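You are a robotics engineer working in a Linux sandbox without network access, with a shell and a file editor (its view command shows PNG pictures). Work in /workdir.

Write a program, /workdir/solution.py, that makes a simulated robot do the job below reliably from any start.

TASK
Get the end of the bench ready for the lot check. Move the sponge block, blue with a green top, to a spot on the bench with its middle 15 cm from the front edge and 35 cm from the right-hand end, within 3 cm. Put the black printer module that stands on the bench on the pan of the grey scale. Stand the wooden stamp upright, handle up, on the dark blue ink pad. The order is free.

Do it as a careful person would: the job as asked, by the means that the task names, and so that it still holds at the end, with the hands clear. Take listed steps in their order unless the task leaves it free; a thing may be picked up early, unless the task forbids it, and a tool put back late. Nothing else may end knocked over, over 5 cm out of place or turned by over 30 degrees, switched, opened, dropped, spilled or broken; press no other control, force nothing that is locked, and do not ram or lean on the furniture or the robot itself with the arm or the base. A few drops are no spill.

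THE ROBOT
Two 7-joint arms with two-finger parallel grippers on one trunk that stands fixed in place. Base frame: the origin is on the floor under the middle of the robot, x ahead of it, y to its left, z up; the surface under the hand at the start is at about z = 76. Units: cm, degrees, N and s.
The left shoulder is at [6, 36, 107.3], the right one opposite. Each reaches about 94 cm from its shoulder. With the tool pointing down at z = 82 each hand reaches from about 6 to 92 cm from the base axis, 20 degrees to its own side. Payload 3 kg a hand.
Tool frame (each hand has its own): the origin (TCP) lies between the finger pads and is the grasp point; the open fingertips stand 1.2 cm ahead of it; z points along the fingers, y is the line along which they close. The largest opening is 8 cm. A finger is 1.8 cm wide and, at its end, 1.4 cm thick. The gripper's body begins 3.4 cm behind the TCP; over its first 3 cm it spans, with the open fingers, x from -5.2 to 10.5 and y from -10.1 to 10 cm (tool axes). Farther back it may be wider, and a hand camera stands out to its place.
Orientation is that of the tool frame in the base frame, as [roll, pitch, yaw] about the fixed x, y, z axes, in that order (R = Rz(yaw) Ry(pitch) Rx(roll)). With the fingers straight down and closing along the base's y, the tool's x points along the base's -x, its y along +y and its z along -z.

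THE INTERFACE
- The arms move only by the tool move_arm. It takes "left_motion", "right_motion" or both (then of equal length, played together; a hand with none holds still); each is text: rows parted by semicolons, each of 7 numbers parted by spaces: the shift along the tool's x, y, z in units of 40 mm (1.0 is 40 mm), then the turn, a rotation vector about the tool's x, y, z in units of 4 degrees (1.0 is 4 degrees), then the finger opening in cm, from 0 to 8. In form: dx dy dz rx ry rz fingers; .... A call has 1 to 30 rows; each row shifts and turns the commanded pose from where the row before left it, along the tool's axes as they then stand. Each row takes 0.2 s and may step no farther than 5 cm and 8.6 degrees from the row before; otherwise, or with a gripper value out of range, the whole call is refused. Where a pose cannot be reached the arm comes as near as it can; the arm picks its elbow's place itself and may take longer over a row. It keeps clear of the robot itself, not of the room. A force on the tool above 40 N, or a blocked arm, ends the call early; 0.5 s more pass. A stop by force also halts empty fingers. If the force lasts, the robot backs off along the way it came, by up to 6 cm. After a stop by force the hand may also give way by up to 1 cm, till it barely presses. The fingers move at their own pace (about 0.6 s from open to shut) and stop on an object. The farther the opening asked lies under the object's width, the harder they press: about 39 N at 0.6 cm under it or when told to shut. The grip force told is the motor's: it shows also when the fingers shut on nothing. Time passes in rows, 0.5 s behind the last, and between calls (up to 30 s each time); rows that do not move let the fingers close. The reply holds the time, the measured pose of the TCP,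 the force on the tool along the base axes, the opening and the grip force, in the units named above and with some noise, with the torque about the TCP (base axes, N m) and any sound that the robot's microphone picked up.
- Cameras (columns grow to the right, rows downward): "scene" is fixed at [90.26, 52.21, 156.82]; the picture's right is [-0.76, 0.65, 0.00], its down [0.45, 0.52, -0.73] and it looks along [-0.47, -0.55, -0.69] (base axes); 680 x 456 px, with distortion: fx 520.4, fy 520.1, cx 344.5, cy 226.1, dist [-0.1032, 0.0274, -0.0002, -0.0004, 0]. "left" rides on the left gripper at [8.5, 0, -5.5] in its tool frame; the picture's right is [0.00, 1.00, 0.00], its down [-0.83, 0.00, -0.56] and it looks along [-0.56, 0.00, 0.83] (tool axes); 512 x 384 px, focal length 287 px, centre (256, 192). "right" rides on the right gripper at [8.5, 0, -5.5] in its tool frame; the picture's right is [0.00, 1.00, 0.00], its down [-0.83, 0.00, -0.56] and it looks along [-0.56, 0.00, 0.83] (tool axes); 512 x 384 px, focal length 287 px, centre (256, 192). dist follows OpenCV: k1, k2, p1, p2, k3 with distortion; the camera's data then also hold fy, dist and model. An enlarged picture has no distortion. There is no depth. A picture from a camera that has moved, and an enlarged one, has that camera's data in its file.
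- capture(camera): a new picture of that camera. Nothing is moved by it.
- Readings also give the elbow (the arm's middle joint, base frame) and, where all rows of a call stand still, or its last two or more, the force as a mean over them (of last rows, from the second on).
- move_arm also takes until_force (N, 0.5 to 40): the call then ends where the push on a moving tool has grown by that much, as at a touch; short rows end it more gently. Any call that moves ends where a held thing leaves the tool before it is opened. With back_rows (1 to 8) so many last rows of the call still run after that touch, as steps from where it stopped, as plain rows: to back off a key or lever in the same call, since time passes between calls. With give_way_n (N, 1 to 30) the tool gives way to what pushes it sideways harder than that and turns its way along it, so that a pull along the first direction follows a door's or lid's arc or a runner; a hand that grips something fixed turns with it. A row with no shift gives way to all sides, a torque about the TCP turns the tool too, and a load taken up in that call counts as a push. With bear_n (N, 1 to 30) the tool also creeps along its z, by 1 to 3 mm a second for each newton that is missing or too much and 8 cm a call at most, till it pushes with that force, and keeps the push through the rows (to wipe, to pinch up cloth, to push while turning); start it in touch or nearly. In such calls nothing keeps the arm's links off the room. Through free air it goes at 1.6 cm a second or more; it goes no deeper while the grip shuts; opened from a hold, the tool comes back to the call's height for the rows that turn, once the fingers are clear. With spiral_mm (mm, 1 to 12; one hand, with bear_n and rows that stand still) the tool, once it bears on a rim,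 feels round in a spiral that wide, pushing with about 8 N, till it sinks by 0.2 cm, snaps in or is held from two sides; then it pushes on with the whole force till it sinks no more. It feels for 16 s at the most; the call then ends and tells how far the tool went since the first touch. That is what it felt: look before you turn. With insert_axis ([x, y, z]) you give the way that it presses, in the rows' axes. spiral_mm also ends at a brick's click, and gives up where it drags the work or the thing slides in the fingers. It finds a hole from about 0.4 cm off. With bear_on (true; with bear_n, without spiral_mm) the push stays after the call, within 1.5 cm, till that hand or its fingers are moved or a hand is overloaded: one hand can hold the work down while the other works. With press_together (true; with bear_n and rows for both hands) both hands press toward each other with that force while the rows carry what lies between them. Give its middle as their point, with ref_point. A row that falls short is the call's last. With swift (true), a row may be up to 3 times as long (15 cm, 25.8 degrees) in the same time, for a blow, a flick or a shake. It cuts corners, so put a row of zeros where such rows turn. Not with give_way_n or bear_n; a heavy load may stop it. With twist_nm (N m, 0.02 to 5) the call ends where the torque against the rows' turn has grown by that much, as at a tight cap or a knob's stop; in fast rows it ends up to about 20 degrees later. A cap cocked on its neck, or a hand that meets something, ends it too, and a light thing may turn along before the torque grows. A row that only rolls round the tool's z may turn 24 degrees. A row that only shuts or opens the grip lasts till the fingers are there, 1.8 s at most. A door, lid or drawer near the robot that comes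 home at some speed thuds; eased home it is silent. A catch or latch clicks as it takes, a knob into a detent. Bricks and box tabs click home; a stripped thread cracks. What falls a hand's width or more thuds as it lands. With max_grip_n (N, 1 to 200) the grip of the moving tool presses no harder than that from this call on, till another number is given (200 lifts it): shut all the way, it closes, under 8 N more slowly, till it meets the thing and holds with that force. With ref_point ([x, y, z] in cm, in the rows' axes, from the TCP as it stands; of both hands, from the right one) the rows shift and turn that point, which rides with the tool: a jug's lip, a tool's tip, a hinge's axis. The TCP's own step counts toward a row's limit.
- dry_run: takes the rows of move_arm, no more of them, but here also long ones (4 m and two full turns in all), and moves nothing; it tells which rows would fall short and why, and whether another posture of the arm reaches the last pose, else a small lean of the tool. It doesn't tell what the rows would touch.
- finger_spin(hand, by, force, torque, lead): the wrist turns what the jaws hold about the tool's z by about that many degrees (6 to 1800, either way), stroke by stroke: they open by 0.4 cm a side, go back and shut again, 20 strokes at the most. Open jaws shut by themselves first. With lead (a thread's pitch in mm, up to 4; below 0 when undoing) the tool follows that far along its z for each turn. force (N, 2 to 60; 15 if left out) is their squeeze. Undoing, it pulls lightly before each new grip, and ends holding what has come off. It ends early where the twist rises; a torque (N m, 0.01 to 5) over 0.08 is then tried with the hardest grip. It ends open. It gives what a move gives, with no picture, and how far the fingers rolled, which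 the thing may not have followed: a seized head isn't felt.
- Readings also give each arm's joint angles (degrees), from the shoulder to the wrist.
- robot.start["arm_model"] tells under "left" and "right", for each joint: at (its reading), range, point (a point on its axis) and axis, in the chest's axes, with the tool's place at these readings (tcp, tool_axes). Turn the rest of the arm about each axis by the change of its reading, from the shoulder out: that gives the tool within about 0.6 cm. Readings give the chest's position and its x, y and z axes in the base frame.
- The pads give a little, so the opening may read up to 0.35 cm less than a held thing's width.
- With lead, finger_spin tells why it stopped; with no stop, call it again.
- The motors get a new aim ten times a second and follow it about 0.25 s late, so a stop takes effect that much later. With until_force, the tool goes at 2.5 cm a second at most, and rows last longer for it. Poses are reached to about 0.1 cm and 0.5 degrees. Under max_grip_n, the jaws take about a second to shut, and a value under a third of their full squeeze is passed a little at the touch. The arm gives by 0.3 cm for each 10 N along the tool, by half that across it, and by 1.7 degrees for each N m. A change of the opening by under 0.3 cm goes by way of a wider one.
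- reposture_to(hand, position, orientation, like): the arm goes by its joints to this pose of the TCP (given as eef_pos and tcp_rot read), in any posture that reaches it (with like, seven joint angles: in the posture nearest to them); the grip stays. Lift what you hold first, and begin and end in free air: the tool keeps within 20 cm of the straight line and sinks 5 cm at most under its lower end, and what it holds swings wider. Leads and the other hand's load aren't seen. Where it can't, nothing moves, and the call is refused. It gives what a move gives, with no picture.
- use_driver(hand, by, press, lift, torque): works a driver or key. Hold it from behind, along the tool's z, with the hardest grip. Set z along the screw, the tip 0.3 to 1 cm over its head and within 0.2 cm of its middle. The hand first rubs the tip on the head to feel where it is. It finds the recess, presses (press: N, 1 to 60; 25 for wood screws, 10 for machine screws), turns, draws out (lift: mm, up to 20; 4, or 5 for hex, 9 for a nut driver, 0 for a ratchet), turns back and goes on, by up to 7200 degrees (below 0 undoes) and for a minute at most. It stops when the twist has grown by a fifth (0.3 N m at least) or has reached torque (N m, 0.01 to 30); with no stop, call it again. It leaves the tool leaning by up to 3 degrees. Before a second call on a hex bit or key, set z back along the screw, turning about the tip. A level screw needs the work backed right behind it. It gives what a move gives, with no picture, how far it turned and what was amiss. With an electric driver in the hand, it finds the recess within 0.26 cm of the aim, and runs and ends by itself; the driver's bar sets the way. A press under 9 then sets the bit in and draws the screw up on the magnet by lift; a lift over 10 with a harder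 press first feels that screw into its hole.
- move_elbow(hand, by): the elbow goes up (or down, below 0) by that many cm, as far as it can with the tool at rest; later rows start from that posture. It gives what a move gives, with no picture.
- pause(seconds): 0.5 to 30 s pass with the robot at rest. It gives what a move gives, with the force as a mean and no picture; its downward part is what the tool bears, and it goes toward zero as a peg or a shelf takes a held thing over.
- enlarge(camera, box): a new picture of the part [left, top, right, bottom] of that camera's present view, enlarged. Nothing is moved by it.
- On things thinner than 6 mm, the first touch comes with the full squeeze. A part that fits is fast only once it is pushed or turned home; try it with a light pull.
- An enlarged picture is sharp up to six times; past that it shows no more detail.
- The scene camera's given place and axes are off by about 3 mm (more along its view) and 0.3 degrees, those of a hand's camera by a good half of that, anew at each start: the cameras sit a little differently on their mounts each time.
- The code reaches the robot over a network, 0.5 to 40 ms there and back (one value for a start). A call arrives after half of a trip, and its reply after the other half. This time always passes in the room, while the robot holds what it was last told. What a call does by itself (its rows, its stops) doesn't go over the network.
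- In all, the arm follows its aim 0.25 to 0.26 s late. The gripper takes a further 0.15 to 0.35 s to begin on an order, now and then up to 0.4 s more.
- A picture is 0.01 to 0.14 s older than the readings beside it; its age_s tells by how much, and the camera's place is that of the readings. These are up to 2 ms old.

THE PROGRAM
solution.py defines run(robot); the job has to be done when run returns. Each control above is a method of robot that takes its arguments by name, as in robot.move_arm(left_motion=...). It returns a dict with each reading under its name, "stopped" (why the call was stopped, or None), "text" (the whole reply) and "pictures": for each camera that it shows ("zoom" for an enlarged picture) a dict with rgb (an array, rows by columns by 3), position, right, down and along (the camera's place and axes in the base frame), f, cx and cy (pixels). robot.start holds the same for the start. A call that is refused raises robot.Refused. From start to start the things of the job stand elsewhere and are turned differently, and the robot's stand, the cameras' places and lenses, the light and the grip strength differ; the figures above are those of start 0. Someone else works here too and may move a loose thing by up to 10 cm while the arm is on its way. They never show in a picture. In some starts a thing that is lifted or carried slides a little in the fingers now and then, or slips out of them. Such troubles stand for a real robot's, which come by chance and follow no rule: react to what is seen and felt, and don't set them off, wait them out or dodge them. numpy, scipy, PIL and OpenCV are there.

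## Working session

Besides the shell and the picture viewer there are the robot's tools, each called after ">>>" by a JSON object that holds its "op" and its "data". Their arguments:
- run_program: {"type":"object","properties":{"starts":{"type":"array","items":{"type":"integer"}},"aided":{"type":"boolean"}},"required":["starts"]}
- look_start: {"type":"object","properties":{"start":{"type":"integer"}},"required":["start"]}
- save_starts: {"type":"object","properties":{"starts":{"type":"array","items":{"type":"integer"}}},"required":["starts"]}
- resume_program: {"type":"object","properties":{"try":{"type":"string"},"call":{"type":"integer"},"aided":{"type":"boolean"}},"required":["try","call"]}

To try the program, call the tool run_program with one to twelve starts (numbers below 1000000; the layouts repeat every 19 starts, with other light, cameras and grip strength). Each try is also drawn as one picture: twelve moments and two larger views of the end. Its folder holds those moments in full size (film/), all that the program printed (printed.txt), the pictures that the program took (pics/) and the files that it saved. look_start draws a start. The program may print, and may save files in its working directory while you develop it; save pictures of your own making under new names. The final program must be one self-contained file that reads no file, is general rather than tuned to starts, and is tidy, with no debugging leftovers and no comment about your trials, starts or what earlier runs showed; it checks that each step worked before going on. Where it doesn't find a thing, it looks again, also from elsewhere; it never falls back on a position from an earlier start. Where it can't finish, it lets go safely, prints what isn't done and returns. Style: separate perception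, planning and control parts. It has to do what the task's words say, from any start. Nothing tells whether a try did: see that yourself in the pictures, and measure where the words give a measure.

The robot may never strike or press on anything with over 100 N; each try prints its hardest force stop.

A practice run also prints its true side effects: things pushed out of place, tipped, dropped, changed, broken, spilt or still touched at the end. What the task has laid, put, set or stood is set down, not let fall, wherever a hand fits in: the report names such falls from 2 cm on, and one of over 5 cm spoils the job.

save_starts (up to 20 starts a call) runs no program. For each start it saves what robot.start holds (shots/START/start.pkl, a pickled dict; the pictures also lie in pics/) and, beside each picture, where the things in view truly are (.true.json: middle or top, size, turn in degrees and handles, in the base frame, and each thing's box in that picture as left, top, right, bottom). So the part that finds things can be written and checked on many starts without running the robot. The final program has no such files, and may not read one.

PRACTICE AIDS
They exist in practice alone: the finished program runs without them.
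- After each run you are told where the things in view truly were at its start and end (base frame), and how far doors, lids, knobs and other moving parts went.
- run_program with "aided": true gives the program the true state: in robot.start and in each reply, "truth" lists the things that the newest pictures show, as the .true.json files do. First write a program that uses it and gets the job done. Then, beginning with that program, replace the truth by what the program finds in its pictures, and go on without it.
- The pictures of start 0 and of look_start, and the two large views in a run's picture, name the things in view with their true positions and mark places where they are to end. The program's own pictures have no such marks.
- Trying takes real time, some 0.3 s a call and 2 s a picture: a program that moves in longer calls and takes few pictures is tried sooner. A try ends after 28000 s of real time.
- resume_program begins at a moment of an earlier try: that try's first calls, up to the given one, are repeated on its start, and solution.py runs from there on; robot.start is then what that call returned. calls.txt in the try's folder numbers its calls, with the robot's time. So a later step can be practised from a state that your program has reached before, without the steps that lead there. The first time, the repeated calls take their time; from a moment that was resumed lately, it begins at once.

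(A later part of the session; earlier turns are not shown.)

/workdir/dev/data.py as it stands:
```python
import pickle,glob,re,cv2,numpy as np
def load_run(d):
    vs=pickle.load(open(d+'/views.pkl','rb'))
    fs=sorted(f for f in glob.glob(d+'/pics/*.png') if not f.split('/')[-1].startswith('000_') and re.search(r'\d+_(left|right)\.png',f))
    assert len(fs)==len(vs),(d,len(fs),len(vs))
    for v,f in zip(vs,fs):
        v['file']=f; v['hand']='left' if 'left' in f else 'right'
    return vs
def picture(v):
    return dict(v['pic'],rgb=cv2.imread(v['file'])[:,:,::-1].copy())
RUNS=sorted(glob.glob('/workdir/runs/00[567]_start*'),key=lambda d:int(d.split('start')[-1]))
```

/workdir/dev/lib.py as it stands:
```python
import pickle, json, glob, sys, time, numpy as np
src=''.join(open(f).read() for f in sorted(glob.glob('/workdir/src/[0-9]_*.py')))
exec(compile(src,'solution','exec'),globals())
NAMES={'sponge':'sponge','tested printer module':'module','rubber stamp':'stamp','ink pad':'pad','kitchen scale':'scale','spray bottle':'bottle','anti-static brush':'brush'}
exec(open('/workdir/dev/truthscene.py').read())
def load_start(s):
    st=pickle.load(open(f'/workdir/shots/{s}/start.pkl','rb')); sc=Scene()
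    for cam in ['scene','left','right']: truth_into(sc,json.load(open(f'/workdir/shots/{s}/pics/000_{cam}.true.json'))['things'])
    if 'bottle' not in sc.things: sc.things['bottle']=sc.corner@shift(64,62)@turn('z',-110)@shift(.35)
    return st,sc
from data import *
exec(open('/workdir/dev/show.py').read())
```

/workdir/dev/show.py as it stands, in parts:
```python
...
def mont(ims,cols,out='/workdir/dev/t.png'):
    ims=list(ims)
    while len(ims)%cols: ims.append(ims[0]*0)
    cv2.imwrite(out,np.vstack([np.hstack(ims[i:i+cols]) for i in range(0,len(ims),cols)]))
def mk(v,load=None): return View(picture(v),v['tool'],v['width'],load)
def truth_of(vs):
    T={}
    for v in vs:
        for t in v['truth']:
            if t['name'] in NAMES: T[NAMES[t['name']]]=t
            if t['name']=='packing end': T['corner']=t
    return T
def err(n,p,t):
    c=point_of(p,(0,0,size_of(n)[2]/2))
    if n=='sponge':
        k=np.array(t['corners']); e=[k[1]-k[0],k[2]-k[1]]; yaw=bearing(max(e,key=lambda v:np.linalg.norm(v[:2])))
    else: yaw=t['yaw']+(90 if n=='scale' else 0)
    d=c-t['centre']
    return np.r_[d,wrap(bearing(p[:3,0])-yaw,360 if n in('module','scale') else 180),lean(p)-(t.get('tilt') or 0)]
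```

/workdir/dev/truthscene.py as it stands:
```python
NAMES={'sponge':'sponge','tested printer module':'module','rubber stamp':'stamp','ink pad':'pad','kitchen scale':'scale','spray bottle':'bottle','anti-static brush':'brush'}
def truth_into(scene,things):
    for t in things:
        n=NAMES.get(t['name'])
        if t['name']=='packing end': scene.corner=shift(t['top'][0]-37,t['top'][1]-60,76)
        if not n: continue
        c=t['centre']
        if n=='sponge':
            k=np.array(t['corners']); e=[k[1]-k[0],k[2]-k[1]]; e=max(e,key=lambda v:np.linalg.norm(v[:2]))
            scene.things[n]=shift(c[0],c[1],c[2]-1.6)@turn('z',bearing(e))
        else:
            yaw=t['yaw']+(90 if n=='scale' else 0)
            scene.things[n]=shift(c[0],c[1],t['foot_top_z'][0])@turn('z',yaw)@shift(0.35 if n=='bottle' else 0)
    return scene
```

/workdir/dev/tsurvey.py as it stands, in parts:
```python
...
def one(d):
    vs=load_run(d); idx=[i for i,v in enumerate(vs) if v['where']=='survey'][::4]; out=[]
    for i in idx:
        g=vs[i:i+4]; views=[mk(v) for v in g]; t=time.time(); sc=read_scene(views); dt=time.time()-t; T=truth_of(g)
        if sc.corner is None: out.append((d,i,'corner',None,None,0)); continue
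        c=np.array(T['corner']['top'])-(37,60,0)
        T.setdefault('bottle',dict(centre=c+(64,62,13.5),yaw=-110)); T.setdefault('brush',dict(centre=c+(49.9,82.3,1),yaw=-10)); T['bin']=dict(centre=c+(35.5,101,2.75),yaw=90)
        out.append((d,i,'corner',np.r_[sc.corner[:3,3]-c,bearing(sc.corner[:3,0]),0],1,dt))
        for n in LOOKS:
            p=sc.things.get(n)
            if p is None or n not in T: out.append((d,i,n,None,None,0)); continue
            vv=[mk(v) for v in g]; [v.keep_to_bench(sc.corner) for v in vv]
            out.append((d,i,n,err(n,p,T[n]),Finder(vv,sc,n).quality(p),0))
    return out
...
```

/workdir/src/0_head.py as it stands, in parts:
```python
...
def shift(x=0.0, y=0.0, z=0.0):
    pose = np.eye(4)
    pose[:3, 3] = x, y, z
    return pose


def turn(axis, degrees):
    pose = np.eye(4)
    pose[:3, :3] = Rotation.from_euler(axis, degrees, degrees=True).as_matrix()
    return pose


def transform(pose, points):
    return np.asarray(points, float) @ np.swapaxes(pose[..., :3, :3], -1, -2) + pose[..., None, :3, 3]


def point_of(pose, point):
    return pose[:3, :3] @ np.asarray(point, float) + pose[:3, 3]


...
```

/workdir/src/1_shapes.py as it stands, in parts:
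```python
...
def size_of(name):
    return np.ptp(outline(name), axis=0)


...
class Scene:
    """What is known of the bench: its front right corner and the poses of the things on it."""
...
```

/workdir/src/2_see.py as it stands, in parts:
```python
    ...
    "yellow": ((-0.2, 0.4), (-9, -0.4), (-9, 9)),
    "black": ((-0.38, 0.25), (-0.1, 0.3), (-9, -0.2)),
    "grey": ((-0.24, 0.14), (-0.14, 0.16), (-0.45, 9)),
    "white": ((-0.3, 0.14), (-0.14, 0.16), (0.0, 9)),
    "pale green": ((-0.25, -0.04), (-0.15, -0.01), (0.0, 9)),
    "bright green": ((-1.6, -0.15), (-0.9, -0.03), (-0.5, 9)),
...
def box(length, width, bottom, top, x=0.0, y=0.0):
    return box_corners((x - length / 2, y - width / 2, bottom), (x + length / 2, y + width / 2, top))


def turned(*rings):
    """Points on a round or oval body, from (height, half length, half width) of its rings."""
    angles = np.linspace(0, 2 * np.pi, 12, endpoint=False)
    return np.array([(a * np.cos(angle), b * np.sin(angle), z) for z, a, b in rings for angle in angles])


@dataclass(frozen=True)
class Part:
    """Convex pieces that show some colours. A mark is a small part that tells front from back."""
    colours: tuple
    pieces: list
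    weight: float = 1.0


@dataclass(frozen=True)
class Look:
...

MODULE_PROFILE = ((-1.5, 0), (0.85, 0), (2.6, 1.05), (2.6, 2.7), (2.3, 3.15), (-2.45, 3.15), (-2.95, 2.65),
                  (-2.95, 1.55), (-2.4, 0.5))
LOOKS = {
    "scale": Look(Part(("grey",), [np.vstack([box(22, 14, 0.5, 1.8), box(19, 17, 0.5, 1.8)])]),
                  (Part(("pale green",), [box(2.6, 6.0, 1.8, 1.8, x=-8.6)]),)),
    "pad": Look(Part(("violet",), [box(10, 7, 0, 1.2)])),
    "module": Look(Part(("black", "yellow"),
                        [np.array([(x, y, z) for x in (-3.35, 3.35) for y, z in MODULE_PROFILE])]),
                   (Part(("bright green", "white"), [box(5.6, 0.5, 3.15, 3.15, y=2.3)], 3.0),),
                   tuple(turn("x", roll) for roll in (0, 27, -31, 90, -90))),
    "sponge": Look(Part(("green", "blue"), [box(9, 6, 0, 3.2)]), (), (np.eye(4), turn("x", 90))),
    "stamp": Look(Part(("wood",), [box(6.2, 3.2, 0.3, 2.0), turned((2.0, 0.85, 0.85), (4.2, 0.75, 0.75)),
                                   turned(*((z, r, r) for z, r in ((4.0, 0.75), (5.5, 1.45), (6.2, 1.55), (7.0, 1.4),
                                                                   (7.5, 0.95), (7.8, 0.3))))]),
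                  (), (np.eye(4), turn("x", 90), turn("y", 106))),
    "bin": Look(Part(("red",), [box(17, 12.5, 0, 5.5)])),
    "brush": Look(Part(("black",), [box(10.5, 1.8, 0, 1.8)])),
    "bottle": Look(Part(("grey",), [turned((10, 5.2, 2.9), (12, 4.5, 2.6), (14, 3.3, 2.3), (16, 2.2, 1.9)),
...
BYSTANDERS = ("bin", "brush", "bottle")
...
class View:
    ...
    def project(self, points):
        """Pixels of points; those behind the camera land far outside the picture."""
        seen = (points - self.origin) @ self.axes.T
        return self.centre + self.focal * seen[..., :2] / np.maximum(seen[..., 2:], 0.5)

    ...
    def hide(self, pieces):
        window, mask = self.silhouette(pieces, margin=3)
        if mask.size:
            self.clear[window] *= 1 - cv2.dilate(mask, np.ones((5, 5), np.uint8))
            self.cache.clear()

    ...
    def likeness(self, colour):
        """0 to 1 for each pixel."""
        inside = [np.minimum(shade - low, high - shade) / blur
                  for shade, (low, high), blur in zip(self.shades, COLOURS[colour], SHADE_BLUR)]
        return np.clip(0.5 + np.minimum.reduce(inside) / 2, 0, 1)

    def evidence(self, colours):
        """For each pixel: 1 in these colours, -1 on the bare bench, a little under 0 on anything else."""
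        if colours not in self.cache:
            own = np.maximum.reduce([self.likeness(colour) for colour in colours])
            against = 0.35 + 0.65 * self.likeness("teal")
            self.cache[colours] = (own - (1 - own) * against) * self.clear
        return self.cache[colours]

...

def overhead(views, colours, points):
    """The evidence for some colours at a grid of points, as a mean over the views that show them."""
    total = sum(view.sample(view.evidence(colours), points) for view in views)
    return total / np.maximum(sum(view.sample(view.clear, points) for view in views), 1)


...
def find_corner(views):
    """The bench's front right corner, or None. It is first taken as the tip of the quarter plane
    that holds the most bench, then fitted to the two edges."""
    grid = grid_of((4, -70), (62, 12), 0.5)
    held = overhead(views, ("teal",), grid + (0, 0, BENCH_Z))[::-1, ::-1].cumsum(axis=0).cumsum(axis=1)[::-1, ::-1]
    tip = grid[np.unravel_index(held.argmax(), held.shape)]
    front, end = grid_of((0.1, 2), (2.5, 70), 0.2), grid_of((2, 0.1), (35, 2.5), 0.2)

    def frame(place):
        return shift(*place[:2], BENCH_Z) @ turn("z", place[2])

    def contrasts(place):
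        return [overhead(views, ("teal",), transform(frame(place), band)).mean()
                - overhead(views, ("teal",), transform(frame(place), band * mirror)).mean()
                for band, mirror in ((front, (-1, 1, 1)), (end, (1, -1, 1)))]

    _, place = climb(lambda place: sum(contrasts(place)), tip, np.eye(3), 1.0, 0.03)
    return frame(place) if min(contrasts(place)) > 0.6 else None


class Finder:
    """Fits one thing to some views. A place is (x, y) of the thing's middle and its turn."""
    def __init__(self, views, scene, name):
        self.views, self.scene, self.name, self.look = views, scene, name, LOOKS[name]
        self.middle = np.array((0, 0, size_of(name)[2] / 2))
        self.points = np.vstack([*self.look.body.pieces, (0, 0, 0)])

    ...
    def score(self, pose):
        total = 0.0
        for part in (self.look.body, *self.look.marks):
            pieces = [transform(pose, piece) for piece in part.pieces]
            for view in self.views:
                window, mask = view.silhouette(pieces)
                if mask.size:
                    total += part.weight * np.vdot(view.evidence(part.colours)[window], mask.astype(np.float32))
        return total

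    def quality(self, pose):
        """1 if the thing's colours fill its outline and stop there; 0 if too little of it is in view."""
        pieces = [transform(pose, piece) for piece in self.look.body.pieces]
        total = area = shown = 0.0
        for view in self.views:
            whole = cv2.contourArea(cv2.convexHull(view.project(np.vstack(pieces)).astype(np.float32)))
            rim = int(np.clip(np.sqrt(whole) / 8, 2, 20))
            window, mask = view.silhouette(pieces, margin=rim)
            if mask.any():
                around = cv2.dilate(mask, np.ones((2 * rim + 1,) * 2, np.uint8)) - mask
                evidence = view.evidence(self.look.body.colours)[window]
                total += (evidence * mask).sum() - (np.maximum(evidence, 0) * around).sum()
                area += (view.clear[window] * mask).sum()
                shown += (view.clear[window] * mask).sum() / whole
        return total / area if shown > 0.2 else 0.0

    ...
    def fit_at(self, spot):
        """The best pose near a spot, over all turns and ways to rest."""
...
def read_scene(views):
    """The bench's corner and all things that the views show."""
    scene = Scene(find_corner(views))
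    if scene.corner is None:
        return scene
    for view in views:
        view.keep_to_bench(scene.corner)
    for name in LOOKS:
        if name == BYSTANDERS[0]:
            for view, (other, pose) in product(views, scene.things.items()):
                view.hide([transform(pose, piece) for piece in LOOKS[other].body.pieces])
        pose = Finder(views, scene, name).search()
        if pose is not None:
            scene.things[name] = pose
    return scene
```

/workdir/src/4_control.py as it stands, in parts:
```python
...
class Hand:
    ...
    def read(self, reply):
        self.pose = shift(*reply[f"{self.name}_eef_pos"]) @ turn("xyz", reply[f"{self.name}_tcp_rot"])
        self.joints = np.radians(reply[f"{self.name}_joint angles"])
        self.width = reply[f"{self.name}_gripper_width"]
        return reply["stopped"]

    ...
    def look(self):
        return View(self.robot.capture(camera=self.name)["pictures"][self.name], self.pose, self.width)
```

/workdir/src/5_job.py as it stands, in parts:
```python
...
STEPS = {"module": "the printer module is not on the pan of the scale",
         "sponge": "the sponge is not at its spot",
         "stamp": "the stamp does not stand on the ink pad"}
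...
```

View /workdir/dev/t.png

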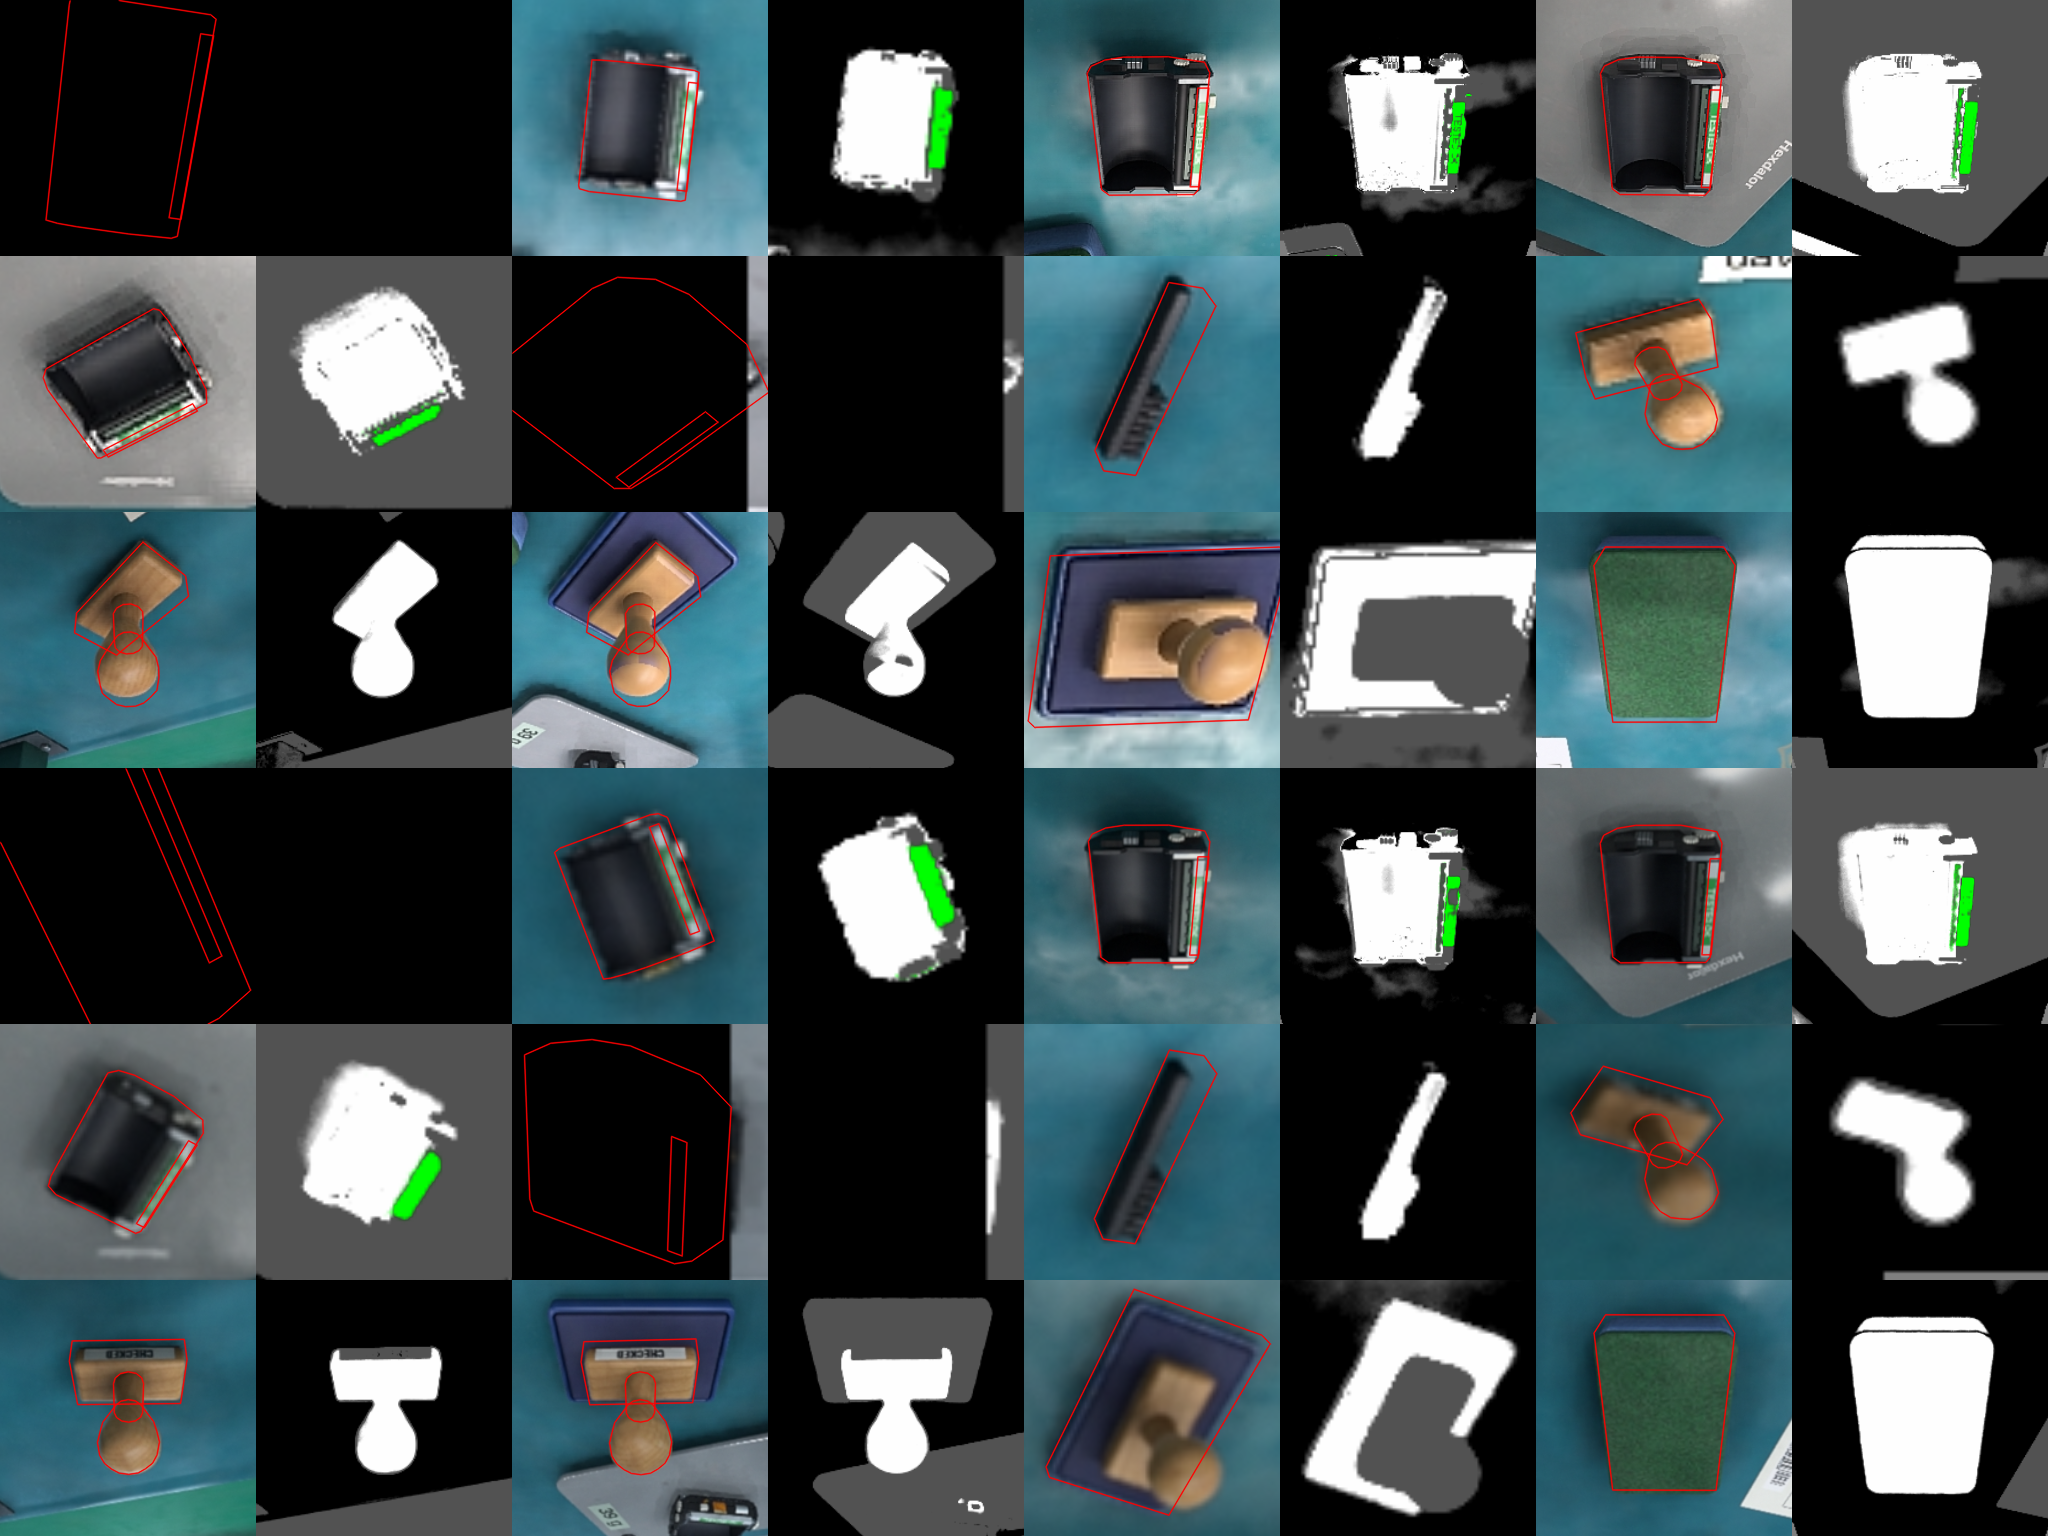

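```bash
cd /workdir; python - <<'E'
s=open('src/2_see.py').read()
s=s.replace('''    "black": ((-0.38, 0.25), (-0.1, 0.3), (-9, -0.2)),
''','''    "black": ((-0.38, 0.25), (-0.1, 0.3), (-9, -0.45)),
    "deep shade": ((-0.6, 0.25), (-0.1, 0.3), (-9, -1.1)),
''')
s=s.replace('''    "white": ((-0.3, 0.14), (-0.14, 0.16), (0.0, 9)),
''','')
s=s.replace('Part(("black", "yellow"),','Part(("black", "deep shade", "yellow"),')
s=s.replace('(Part(("bright green", "white"), [box(5.6, 0.5, 3.15, 3.15, y=2.3)], 3.0),)','(Part(("bright green",), [box(4.0, 0.5, 3.15, 3.15, y=2.3)], 3.0),)')
s=s.replace('''[box(6.2, 3.2, 0.3, 2.0), turned((2.0, 0.85, 0.85), (4.2, 0.75, 0.75)),''','''[box(6.0, 3.0, 0.3, 1.9), turned((2.0, 0.85, 0.85), (4.2, 0.7, 0.7)),''')
s=s.replace('''((4.0, 0.75), (5.5, 1.45), (6.2, 1.55), (7.0, 1.4),
                                                                   (7.5, 0.95), (7.8, 0.3))''','''((4.0, 0.7), (5.4, 1.4), (6.1, 1.52), (6.9, 1.35),
                                                                   (7.4, 0.9), (7.75, 0.3))''')
s=s.replace('[box(10.5, 1.8, 0, 1.8)]','[box(10.3, 1.0, 0, 0.8), box(3.5, 1.0, 0.8, 1.9, x=3.0)]')
s=s.replace('''    "pad": Look(Part(("violet",), [box(10, 7, 0, 1.2)])),''','''    "pad": Look(Part(("violet",), [box(9.8, 6.8, 0, 1.1)], other=0.0)),''')
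s=s.replace('''    weight: float = 1.0
''','''    weight: float = 1.0
    other: float = 0.35  # how much a colour that is neither its own nor the bench's counts against it
''')
s=s.replace('''    def evidence(self, colours):
        """For each pixel: 1 in these colours, -1 on the bare bench, a little under 0 on anything else."""
        if colours not in self.cache:
            own = np.maximum.reduce([self.likeness(colour) for colour in colours])
            against = 0.35 + 0.65 * self.likeness("teal")
            self.cache[colours] = (own - (1 - own) * against) * self.clear
        return self.cache[colours]''','''    def evidence(self, part):
        """For each pixel: 1 in a part's colours, -1 on the bare bench, 0 where hidden."""
        if part not in self.cache:
            own = np.maximum.reduce([self.likeness(colour) for colour in part.colours])
            against = part.other + (1 - part.other) * self.likeness("teal")
            self.cache[part] = (own - (1 - own) * against) * self.clear
        return self.cache[part]''')
s=s.replace('@dataclass(frozen=True)\nclass Part','@dataclass(frozen=True, eq=False)\nclass Part')
s=s.replace('def overhead(views, colours, points):\n    """The evidence for some colours','def overhead(views, part, points):\n    """The evidence for a part').replace('view.evidence(colours)','view.evidence(part)').replace('view.evidence(part.colours)','view.evidence(part)').replace('self.look.body.colours','self.look.body').replace('overhead(views, ("teal",),','overhead(views, BENCH,')
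s=s.replace('MODULE_PROFILE = (','BENCH = Part(("teal",), [])\nMODULE_PROFILE = (')
s=s.replace('''        if name == BYSTANDERS[0]:
            for view, (other, pose) in product(views, scene.things.items()):
                view.hide([transform(pose, piece) for piece in LOOKS[other].body.pieces])
''','''        if name in BYSTANDERS:
            for view, (other, pose) in product(views, scene.things.items()):
                view.hide([transform(pose, 1.1 * piece) for piece in LOOKS[other].body.pieces])
''')
open('src/2_see.py','w').write(s)
s=open('dev/tsurvey.py').read()
s=s.replace("c+(64,62,13.5)","c+(63.9,61.7,15.05)")
open('dev/tsurvey.py','w').write(s)
E
cat > dev/tclose.py <<'E'
import sys; sys.path.insert(0,'dev')
from lib import *
cv2.setNumThreads(1)
def one(d):
    vs=load_run(d); out=[]; sc=Scene(); rng=np.random.default_rng(1)
    for i,v in enumerate(vs):
        truth_into(sc,v['truth'])
        if v['where']!='transfer' or v['line']-vs[4]['line'] not in (0,23): continue
        T=truth_of([v]); aim=point_of(v['tool'],(0,0,10))
        n=min((n for n in STEPS if n in T),key=lambda n:np.linalg.norm(aim-T[n]['centre']))
        f=Finder([mk(v)],sc,n); t=time.time(); p=f.fit_at(np.array(T[n]['centre'][:2])+rng.normal(0,.5,2))
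        out.append((d,i,n+(' hover' if v['line']==vs[4]['line'] else ' after'),err(n,p,T[n]),f.quality(p),time.time()-t,T[n].get('tilt'),np.array([x[0] for x in f.fits])/f.fits[0][0]))
    return out
if __name__=='__main__':
    from multiprocessing import Pool
    R=sum(Pool(2).map(one,sys.argv[1:] or RUNS),[])
    np.set_printoptions(suppress=True,linewidth=200)
    for n in sorted({r[2] for r in R}):
        rs=[r for r in R if r[2]==n]; E=np.array([r[3] for r in rs])
        print(n,len(rs),'median',np.median(E,0).round(2),'p90',np.percentile(abs(E),90,0).round(2),'max',abs(E).max(0).round(2),'q',np.percentile([r[4] for r in rs],[0,10,50]).round(2),'t',np.mean([r[5] for r in rs]).round(2), 'rival',np.max([r[7] for r in rs if not (r[6] or 0)>10],0).round(2))
        for r in rs:
            if (r[6] or 0)>10 or abs(r[3][4])>8 or np.linalg.norm(r[3][:3])>.5: print('     ',r[0].split('/')[-1],r[1],r[3].round(1),r[6],r[7].round(3))
E
export OMP_NUM_THREADS=1 OPENBLAS_NUM_THREADS=1; python dev/tclose.py; sed -i 's/^    R=sum/    np.set_printoptions(suppress=True,linewidth=200)\n    R=sum/' dev/tsurvey.py; python dev/tsurvey.py
```

```text
module after 19 median [-0.13 -0.03 -0.    0.1   0.  ] p90 [ 0.46  0.43  0.2   2.5  25.  ] max [ 0.58  0.95  0.21  4.9  31.  ] q [0.45 0.5  0.56] t 0.1 rival [1.   0.98 1.05 0.94 0.95]
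      006_start1 8 [-0.3 -1.   0.2  4.9 31. ] 0 [1.    0.982 1.046 0.936 0.947]
      006_start3 8 [-0.6 -0.4 -0.   0.1  0. ] 0 [1.    0.871 0.986 0.766 0.77 ]
      006_start12 16 [ -0.4  -0.   -0.2   0.  -25. ] 25 [1.    0.784 1.012 0.744 0.752]
      007_start23 8 [-0.1 -0.6 -0.  -1.   0. ] 0 [1.    0.866 0.933 0.709 0.715]
      007_start26 16 [-0.2  0.   0.   1.4  6. ] 25 [1.    0.895 1.088 0.914 0.893]
      007_start31 16 [ -0.5   0.   -0.2  -0.1 -25. ] 25 [1.    0.826 1.013 0.744 0.749]
module hover 22 median [0.05 0.04 0.   0.2  0.  ] p90 [0.27 0.16 0.01 1.   5.4 ] max [0.42 0.31 0.01 2.5  6.  ] q [0.41 0.45 0.49] t 0.11 rival [1.   0.77 0.95 0.65 0.66]
      006_start12 12 [ 0.4 -0.1  0.   0.7  6. ] 25 [1.    0.72  1.064 0.661 0.682]
      007_start26 12 [-0.1  0.1  0.   2.5  6. ] 25 [1.    0.735 1.094 0.683 0.699]
      007_start31 12 [ 0.2 -0.   0.  -1.   6. ] 25 [1.    0.792 1.099 0.667 0.678]
sponge after 19 median [-0.17  0.04  0.    0.04  0.  ] p90 [0.37 0.31 0.   1.04 0.  ] max [0.52 0.34 0.   1.81 0.  ] q [0.91 0.91 0.93] t 0.03 rival [1.   0.68]
      006_start2 17 [-0.5  0.   0.   0.3  0. ] None [1.    0.675]
sponge hover 19 median [-0.15 -0.08  0.   -0.06  0.  ] p90 [0.31 0.3  0.   0.63 0.  ] max [0.5  0.43 0.   0.73 0.  ] q [0.91 0.92 0.93] t 0.03 rival [1.   0.67]
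      006_start2 13 [-0.5 -0.1  0.  -0.1  0. ] None [1.    0.618]
stamp after 19 median [-0.09  0.02  0.   -2.2   0.  ] p90 [0.39 0.28 0.   8.3  0.  ] max [ 0.49  0.37  0.   11.7   0.  ] q [0.54 0.6  0.75] t 0.07 rival [1.   0.85 0.94]
      006_start3 26 [ -0.5   0.4   0.  -11.7   0. ] 0 [1.    0.476 0.752]
stamp hover 22 median [ 0.06  0.04  0.   -0.7   0.  ] p90 [0.38 0.17 0.   5.98 0.  ] max [0.52 0.23 0.   7.   0.  ] q [0.59 0.63 0.78] t 0.07 rival [1.   0.81 0.92]
      006_start2 22 [-0.5  0.1  0.   5.8  0. ] 0 [1.    0.575 0.805]
time 1.9669523413588361
corner 82 / 82 median [ 0.   -0.14  0.    0.09  0.  ] p90 [0.4  0.41 0.   0.25 0.  ] q [1. 1. 1.]
scale 82 / 82 median [ 0.02 -0.05  0.    0.    0.  ] p90 [0.25 0.24 0.   0.   0.  ] q [0.71 0.76 0.81]
pad 80 / 82 median [-0.04 -0.04  0.   -0.1   0.  ] p90 [0.22 0.26 0.   1.21 0.  ] q [0.41 0.48 0.83]
      007_start27 27 None None
      007_start30 27 None None
module 82 / 82 median [-0.12 -0.04 -0.    0.2   0.  ] p90 [ 0.51  0.31  0.2   3.5  25.  ] q [0.34 0.4  0.48]
      006_start2 0 [-0.6 -0.3  0.2 -1.  31. ] 0.55
      006_start12 17 [ -0.9  -0.   -0.2  -2.  -25. ] 0.43
      006_start12 26 [ -0.7   0.   -0.2   0.  -25. ] 0.44
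      006_start12 32 [ -0.8   0.   -0.2   3.5 -25. ] 0.43
      006_start12 38 [ -0.9   0.   -0.2   0.  -25. ] 0.4
      006_start12 47 [ -0.9  -0.1  -0.2   0.  -25. ] 0.43
      007_start26 17 [ -0.2  -0.3  -0.2   0.1 -25. ] 0.5
      007_start26 26 [  0.   -0.1  -0.2  -2.8 -25. ] 0.52
      007_start26 35 [ -0.1  -0.3  -0.2   0.  -25. ] 0.51
      007_start28 0 [-0.  -0.3  0.2 -2.  31. ] 0.47
     ... 14
sponge 82 / 82 median [-0.12 -0.04  0.    0.    0.  ] p90 [0.36 0.32 0.   1.22 0.  ] q [0.78 0.81 0.86]
stamp 82 / 82 median [-0.01 -0.04  0.    1.    0.  ] p90 [0.32 0.29 0.   6.98 0.  ] q [0.53 0.54 0.64]
      006_start13 9 [-0.2  0.   0.  18.3  0. ] 0.53
      007_start24 9 [  0.5  -0.    0.  -10.3   0. ] 0.61
      007_start26 17 [ 0.2 -0.1  0.  10.2  0. ] 0.62
      007_start26 26 [ 0.1 -0.1  0.  10.2  0. ] 0.63
      007_start27 27 [-0.1  0.1 -1.2  0.2  0. ] 0.7
      007_start30 27 [-0.3 -0.4 -1.2 -1.1  0. ] 0.64
bin 82 / 82 median [0.39 1.14 0.   0.   0.  ] p90 [ 2.48  1.92  0.   85.    0.  ] q [0.52 0.62 0.88]
      006_start2 0 [  2.5  -0.1   0.  -86.4   0. ] 0.64
      006_start2 9 [  2.3  -0.1   0.  -85.    0. ] 0.63
      006_start2 18 [  2.5   0.1   0.  -86.5   0. ] 0.63
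      006_start2 27 [  2.5  -0.    0.  -85.7   0. ] 0.66
      006_start3 0 [  2.5  -0.2   0.  -85.    0. ] 0.64
      006_start3 9 [  2.4  -0.1   0.  -85.    0. ] 0.62
      006_start3 18 [  2.3  -0.2   0.  -82.2   0. ] 0.63
      006_start3 27 [  2.5  -0.2   0.  -85.    0. ] 0.62
      006_start12 0 [ 0.8 -0.2  0.  46.8  0. ] 0.52
      006_start12 8 [  2.8  -0.4   0.  -85.    0. ] 0.67
     ... 27
brush 65 / 82 median [-21.37  17.47   0.05 -79.3    0.  ] p90 [22.03 18.36  0.05 81.12  0.  ] q [-0.14  0.2   0.38]
      005_start0 0 [-21.8  18.2   0.  -80.7 -90. ] 0.45
      005_start0 9 [-21.8  17.9   0.  -80.  -90. ] 0.63
      005_start0 18 [-21.8  18.2   0.  -80.  -90. ] 0.4
      005_start0 27 [-21.8  18.1   0.  -80.  -90. ] 0.35
      006_start1 0 [-21.7  18.2   0.  -80.    0. ] 0.46
      006_start1 9 [-21.5  18.6   0.  -80.    0. ] 0.27
      006_start1 18 [-21.5  18.4   0.  -80.7   0. ] 0.43
      006_start1 27 [-21.6  18.5   0.  -80.7   0. ] 0.36
      006_start2 0 [-22.2  18.    0.  -79.3   0. ] 0.39
      006_start2 9 [-22.2  17.9   0.  -80.    0. ] 0.28
     ... 55
bottle 81 / 82 median [-0.22 -0.2   0.   -0.2   0.  ] p90 [0.45 0.48 1.55 6.5  0.  ] q [0.56 0.59 0.65]
      005_start0 0 [-0.3 -0.1  1.5  5.4  0. ] 0.65
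      005_start0 9 [-0.4 -0.2  1.5  2.5  0. ] 0.65
      005_start0 18 [-0.3 -0.1  1.5  4.   0. ] 0.65
      005_start0 27 [-0.4 -0.3  1.5  3.2  0. ] 0.64
      006_start12 47 None None
      006_start13 0 [ 0.  -0.5  1.5 -4.5  0. ] 0.6
      006_start13 9 [-0.2 -0.6  1.5  3.9  0. ] 0.59
      006_start13 18 [-0.  -0.4  1.5 -8.   0. ] 0.61
      006_start13 35 [-0.1 -0.6  1.5 -3.7  0. ] 0.61
      006_start16 0 [-0.3 -0.7  1.5  3.9  0. ] 0.59
     ... 30
```

```bash
cd /workdir; sed -i 's/for roll in (0, 27, -31, 90, -90)/for roll in (0, -25, 27, 90, -90)/' src/2_see.py; cat >> dev/show.py <<'E'
def crop(v,n,p,half=7,S=256,view=None,line=True):
    view=view or mk(v); rgb=picture(v)['rgb']; c=point_of(p,(0,0,size_of(n)[2]/2)); uv=view.project(c); r=half*view.focal/np.linalg.norm(c-view.origin)
    k=S/(2*r); M=np.array([[k,0,S/2-k*uv[0]],[0,k,S/2-k*uv[1]]])
    a=cv2.warpAffine(np.ascontiguousarray(rgb[:,:,::-1]),M,(S,S))
    for part in (LOOKS[n].body,*LOOKS[n].marks) if line else ():
        for piece in part.pieces:
            q=view.project(transform(p,piece))@M[:,:2].T+M[:,2]; cv2.polylines(a,[cv2.convexHull((q*16).astype('i4'))],True,(0,0,255),1,cv2.LINE_AA,4)
    e=view.evidence(LOOKS[n].body); b=cv2.warpAffine(cv2.cvtColor((127+127*e).astype('u1'),cv2.COLOR_GRAY2BGR),M,(S,S))
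    if LOOKS[n].marks:
        m=cv2.warpAffine(np.maximum(view.evidence(LOOKS[n].marks[0]),0),M,(S,S)); b[...,0]=b[...,0]*(1-m); b[...,2]=b[...,2]*(1-m); b[...,1]=np.maximum(b[...,1],255*m)
    return [a,b]
def true_pose(t):
    R=turn('z',t['yaw'])@turn('x',-t['tilt']); return shift(*t['centre'])@R@shift(z=-1.6)
E
python - <<'E'
import sys; sys.path.insert(0,'dev')
from lib import *
ims=[]
for d,i in [('006_start12',12),('006_start12',16),('007_start26',16),('007_start31',16),('006_start1',8),('006_start3',8),('007_start23',8),('007_start28',4)]:
    v=load_run('runs/'+d)[i]; t=truth_of([v])['module']
    ims+=crop(v,'module',true_pose(t),5.5,400)
mont(ims,4)
E
```

```text
(no output)
```

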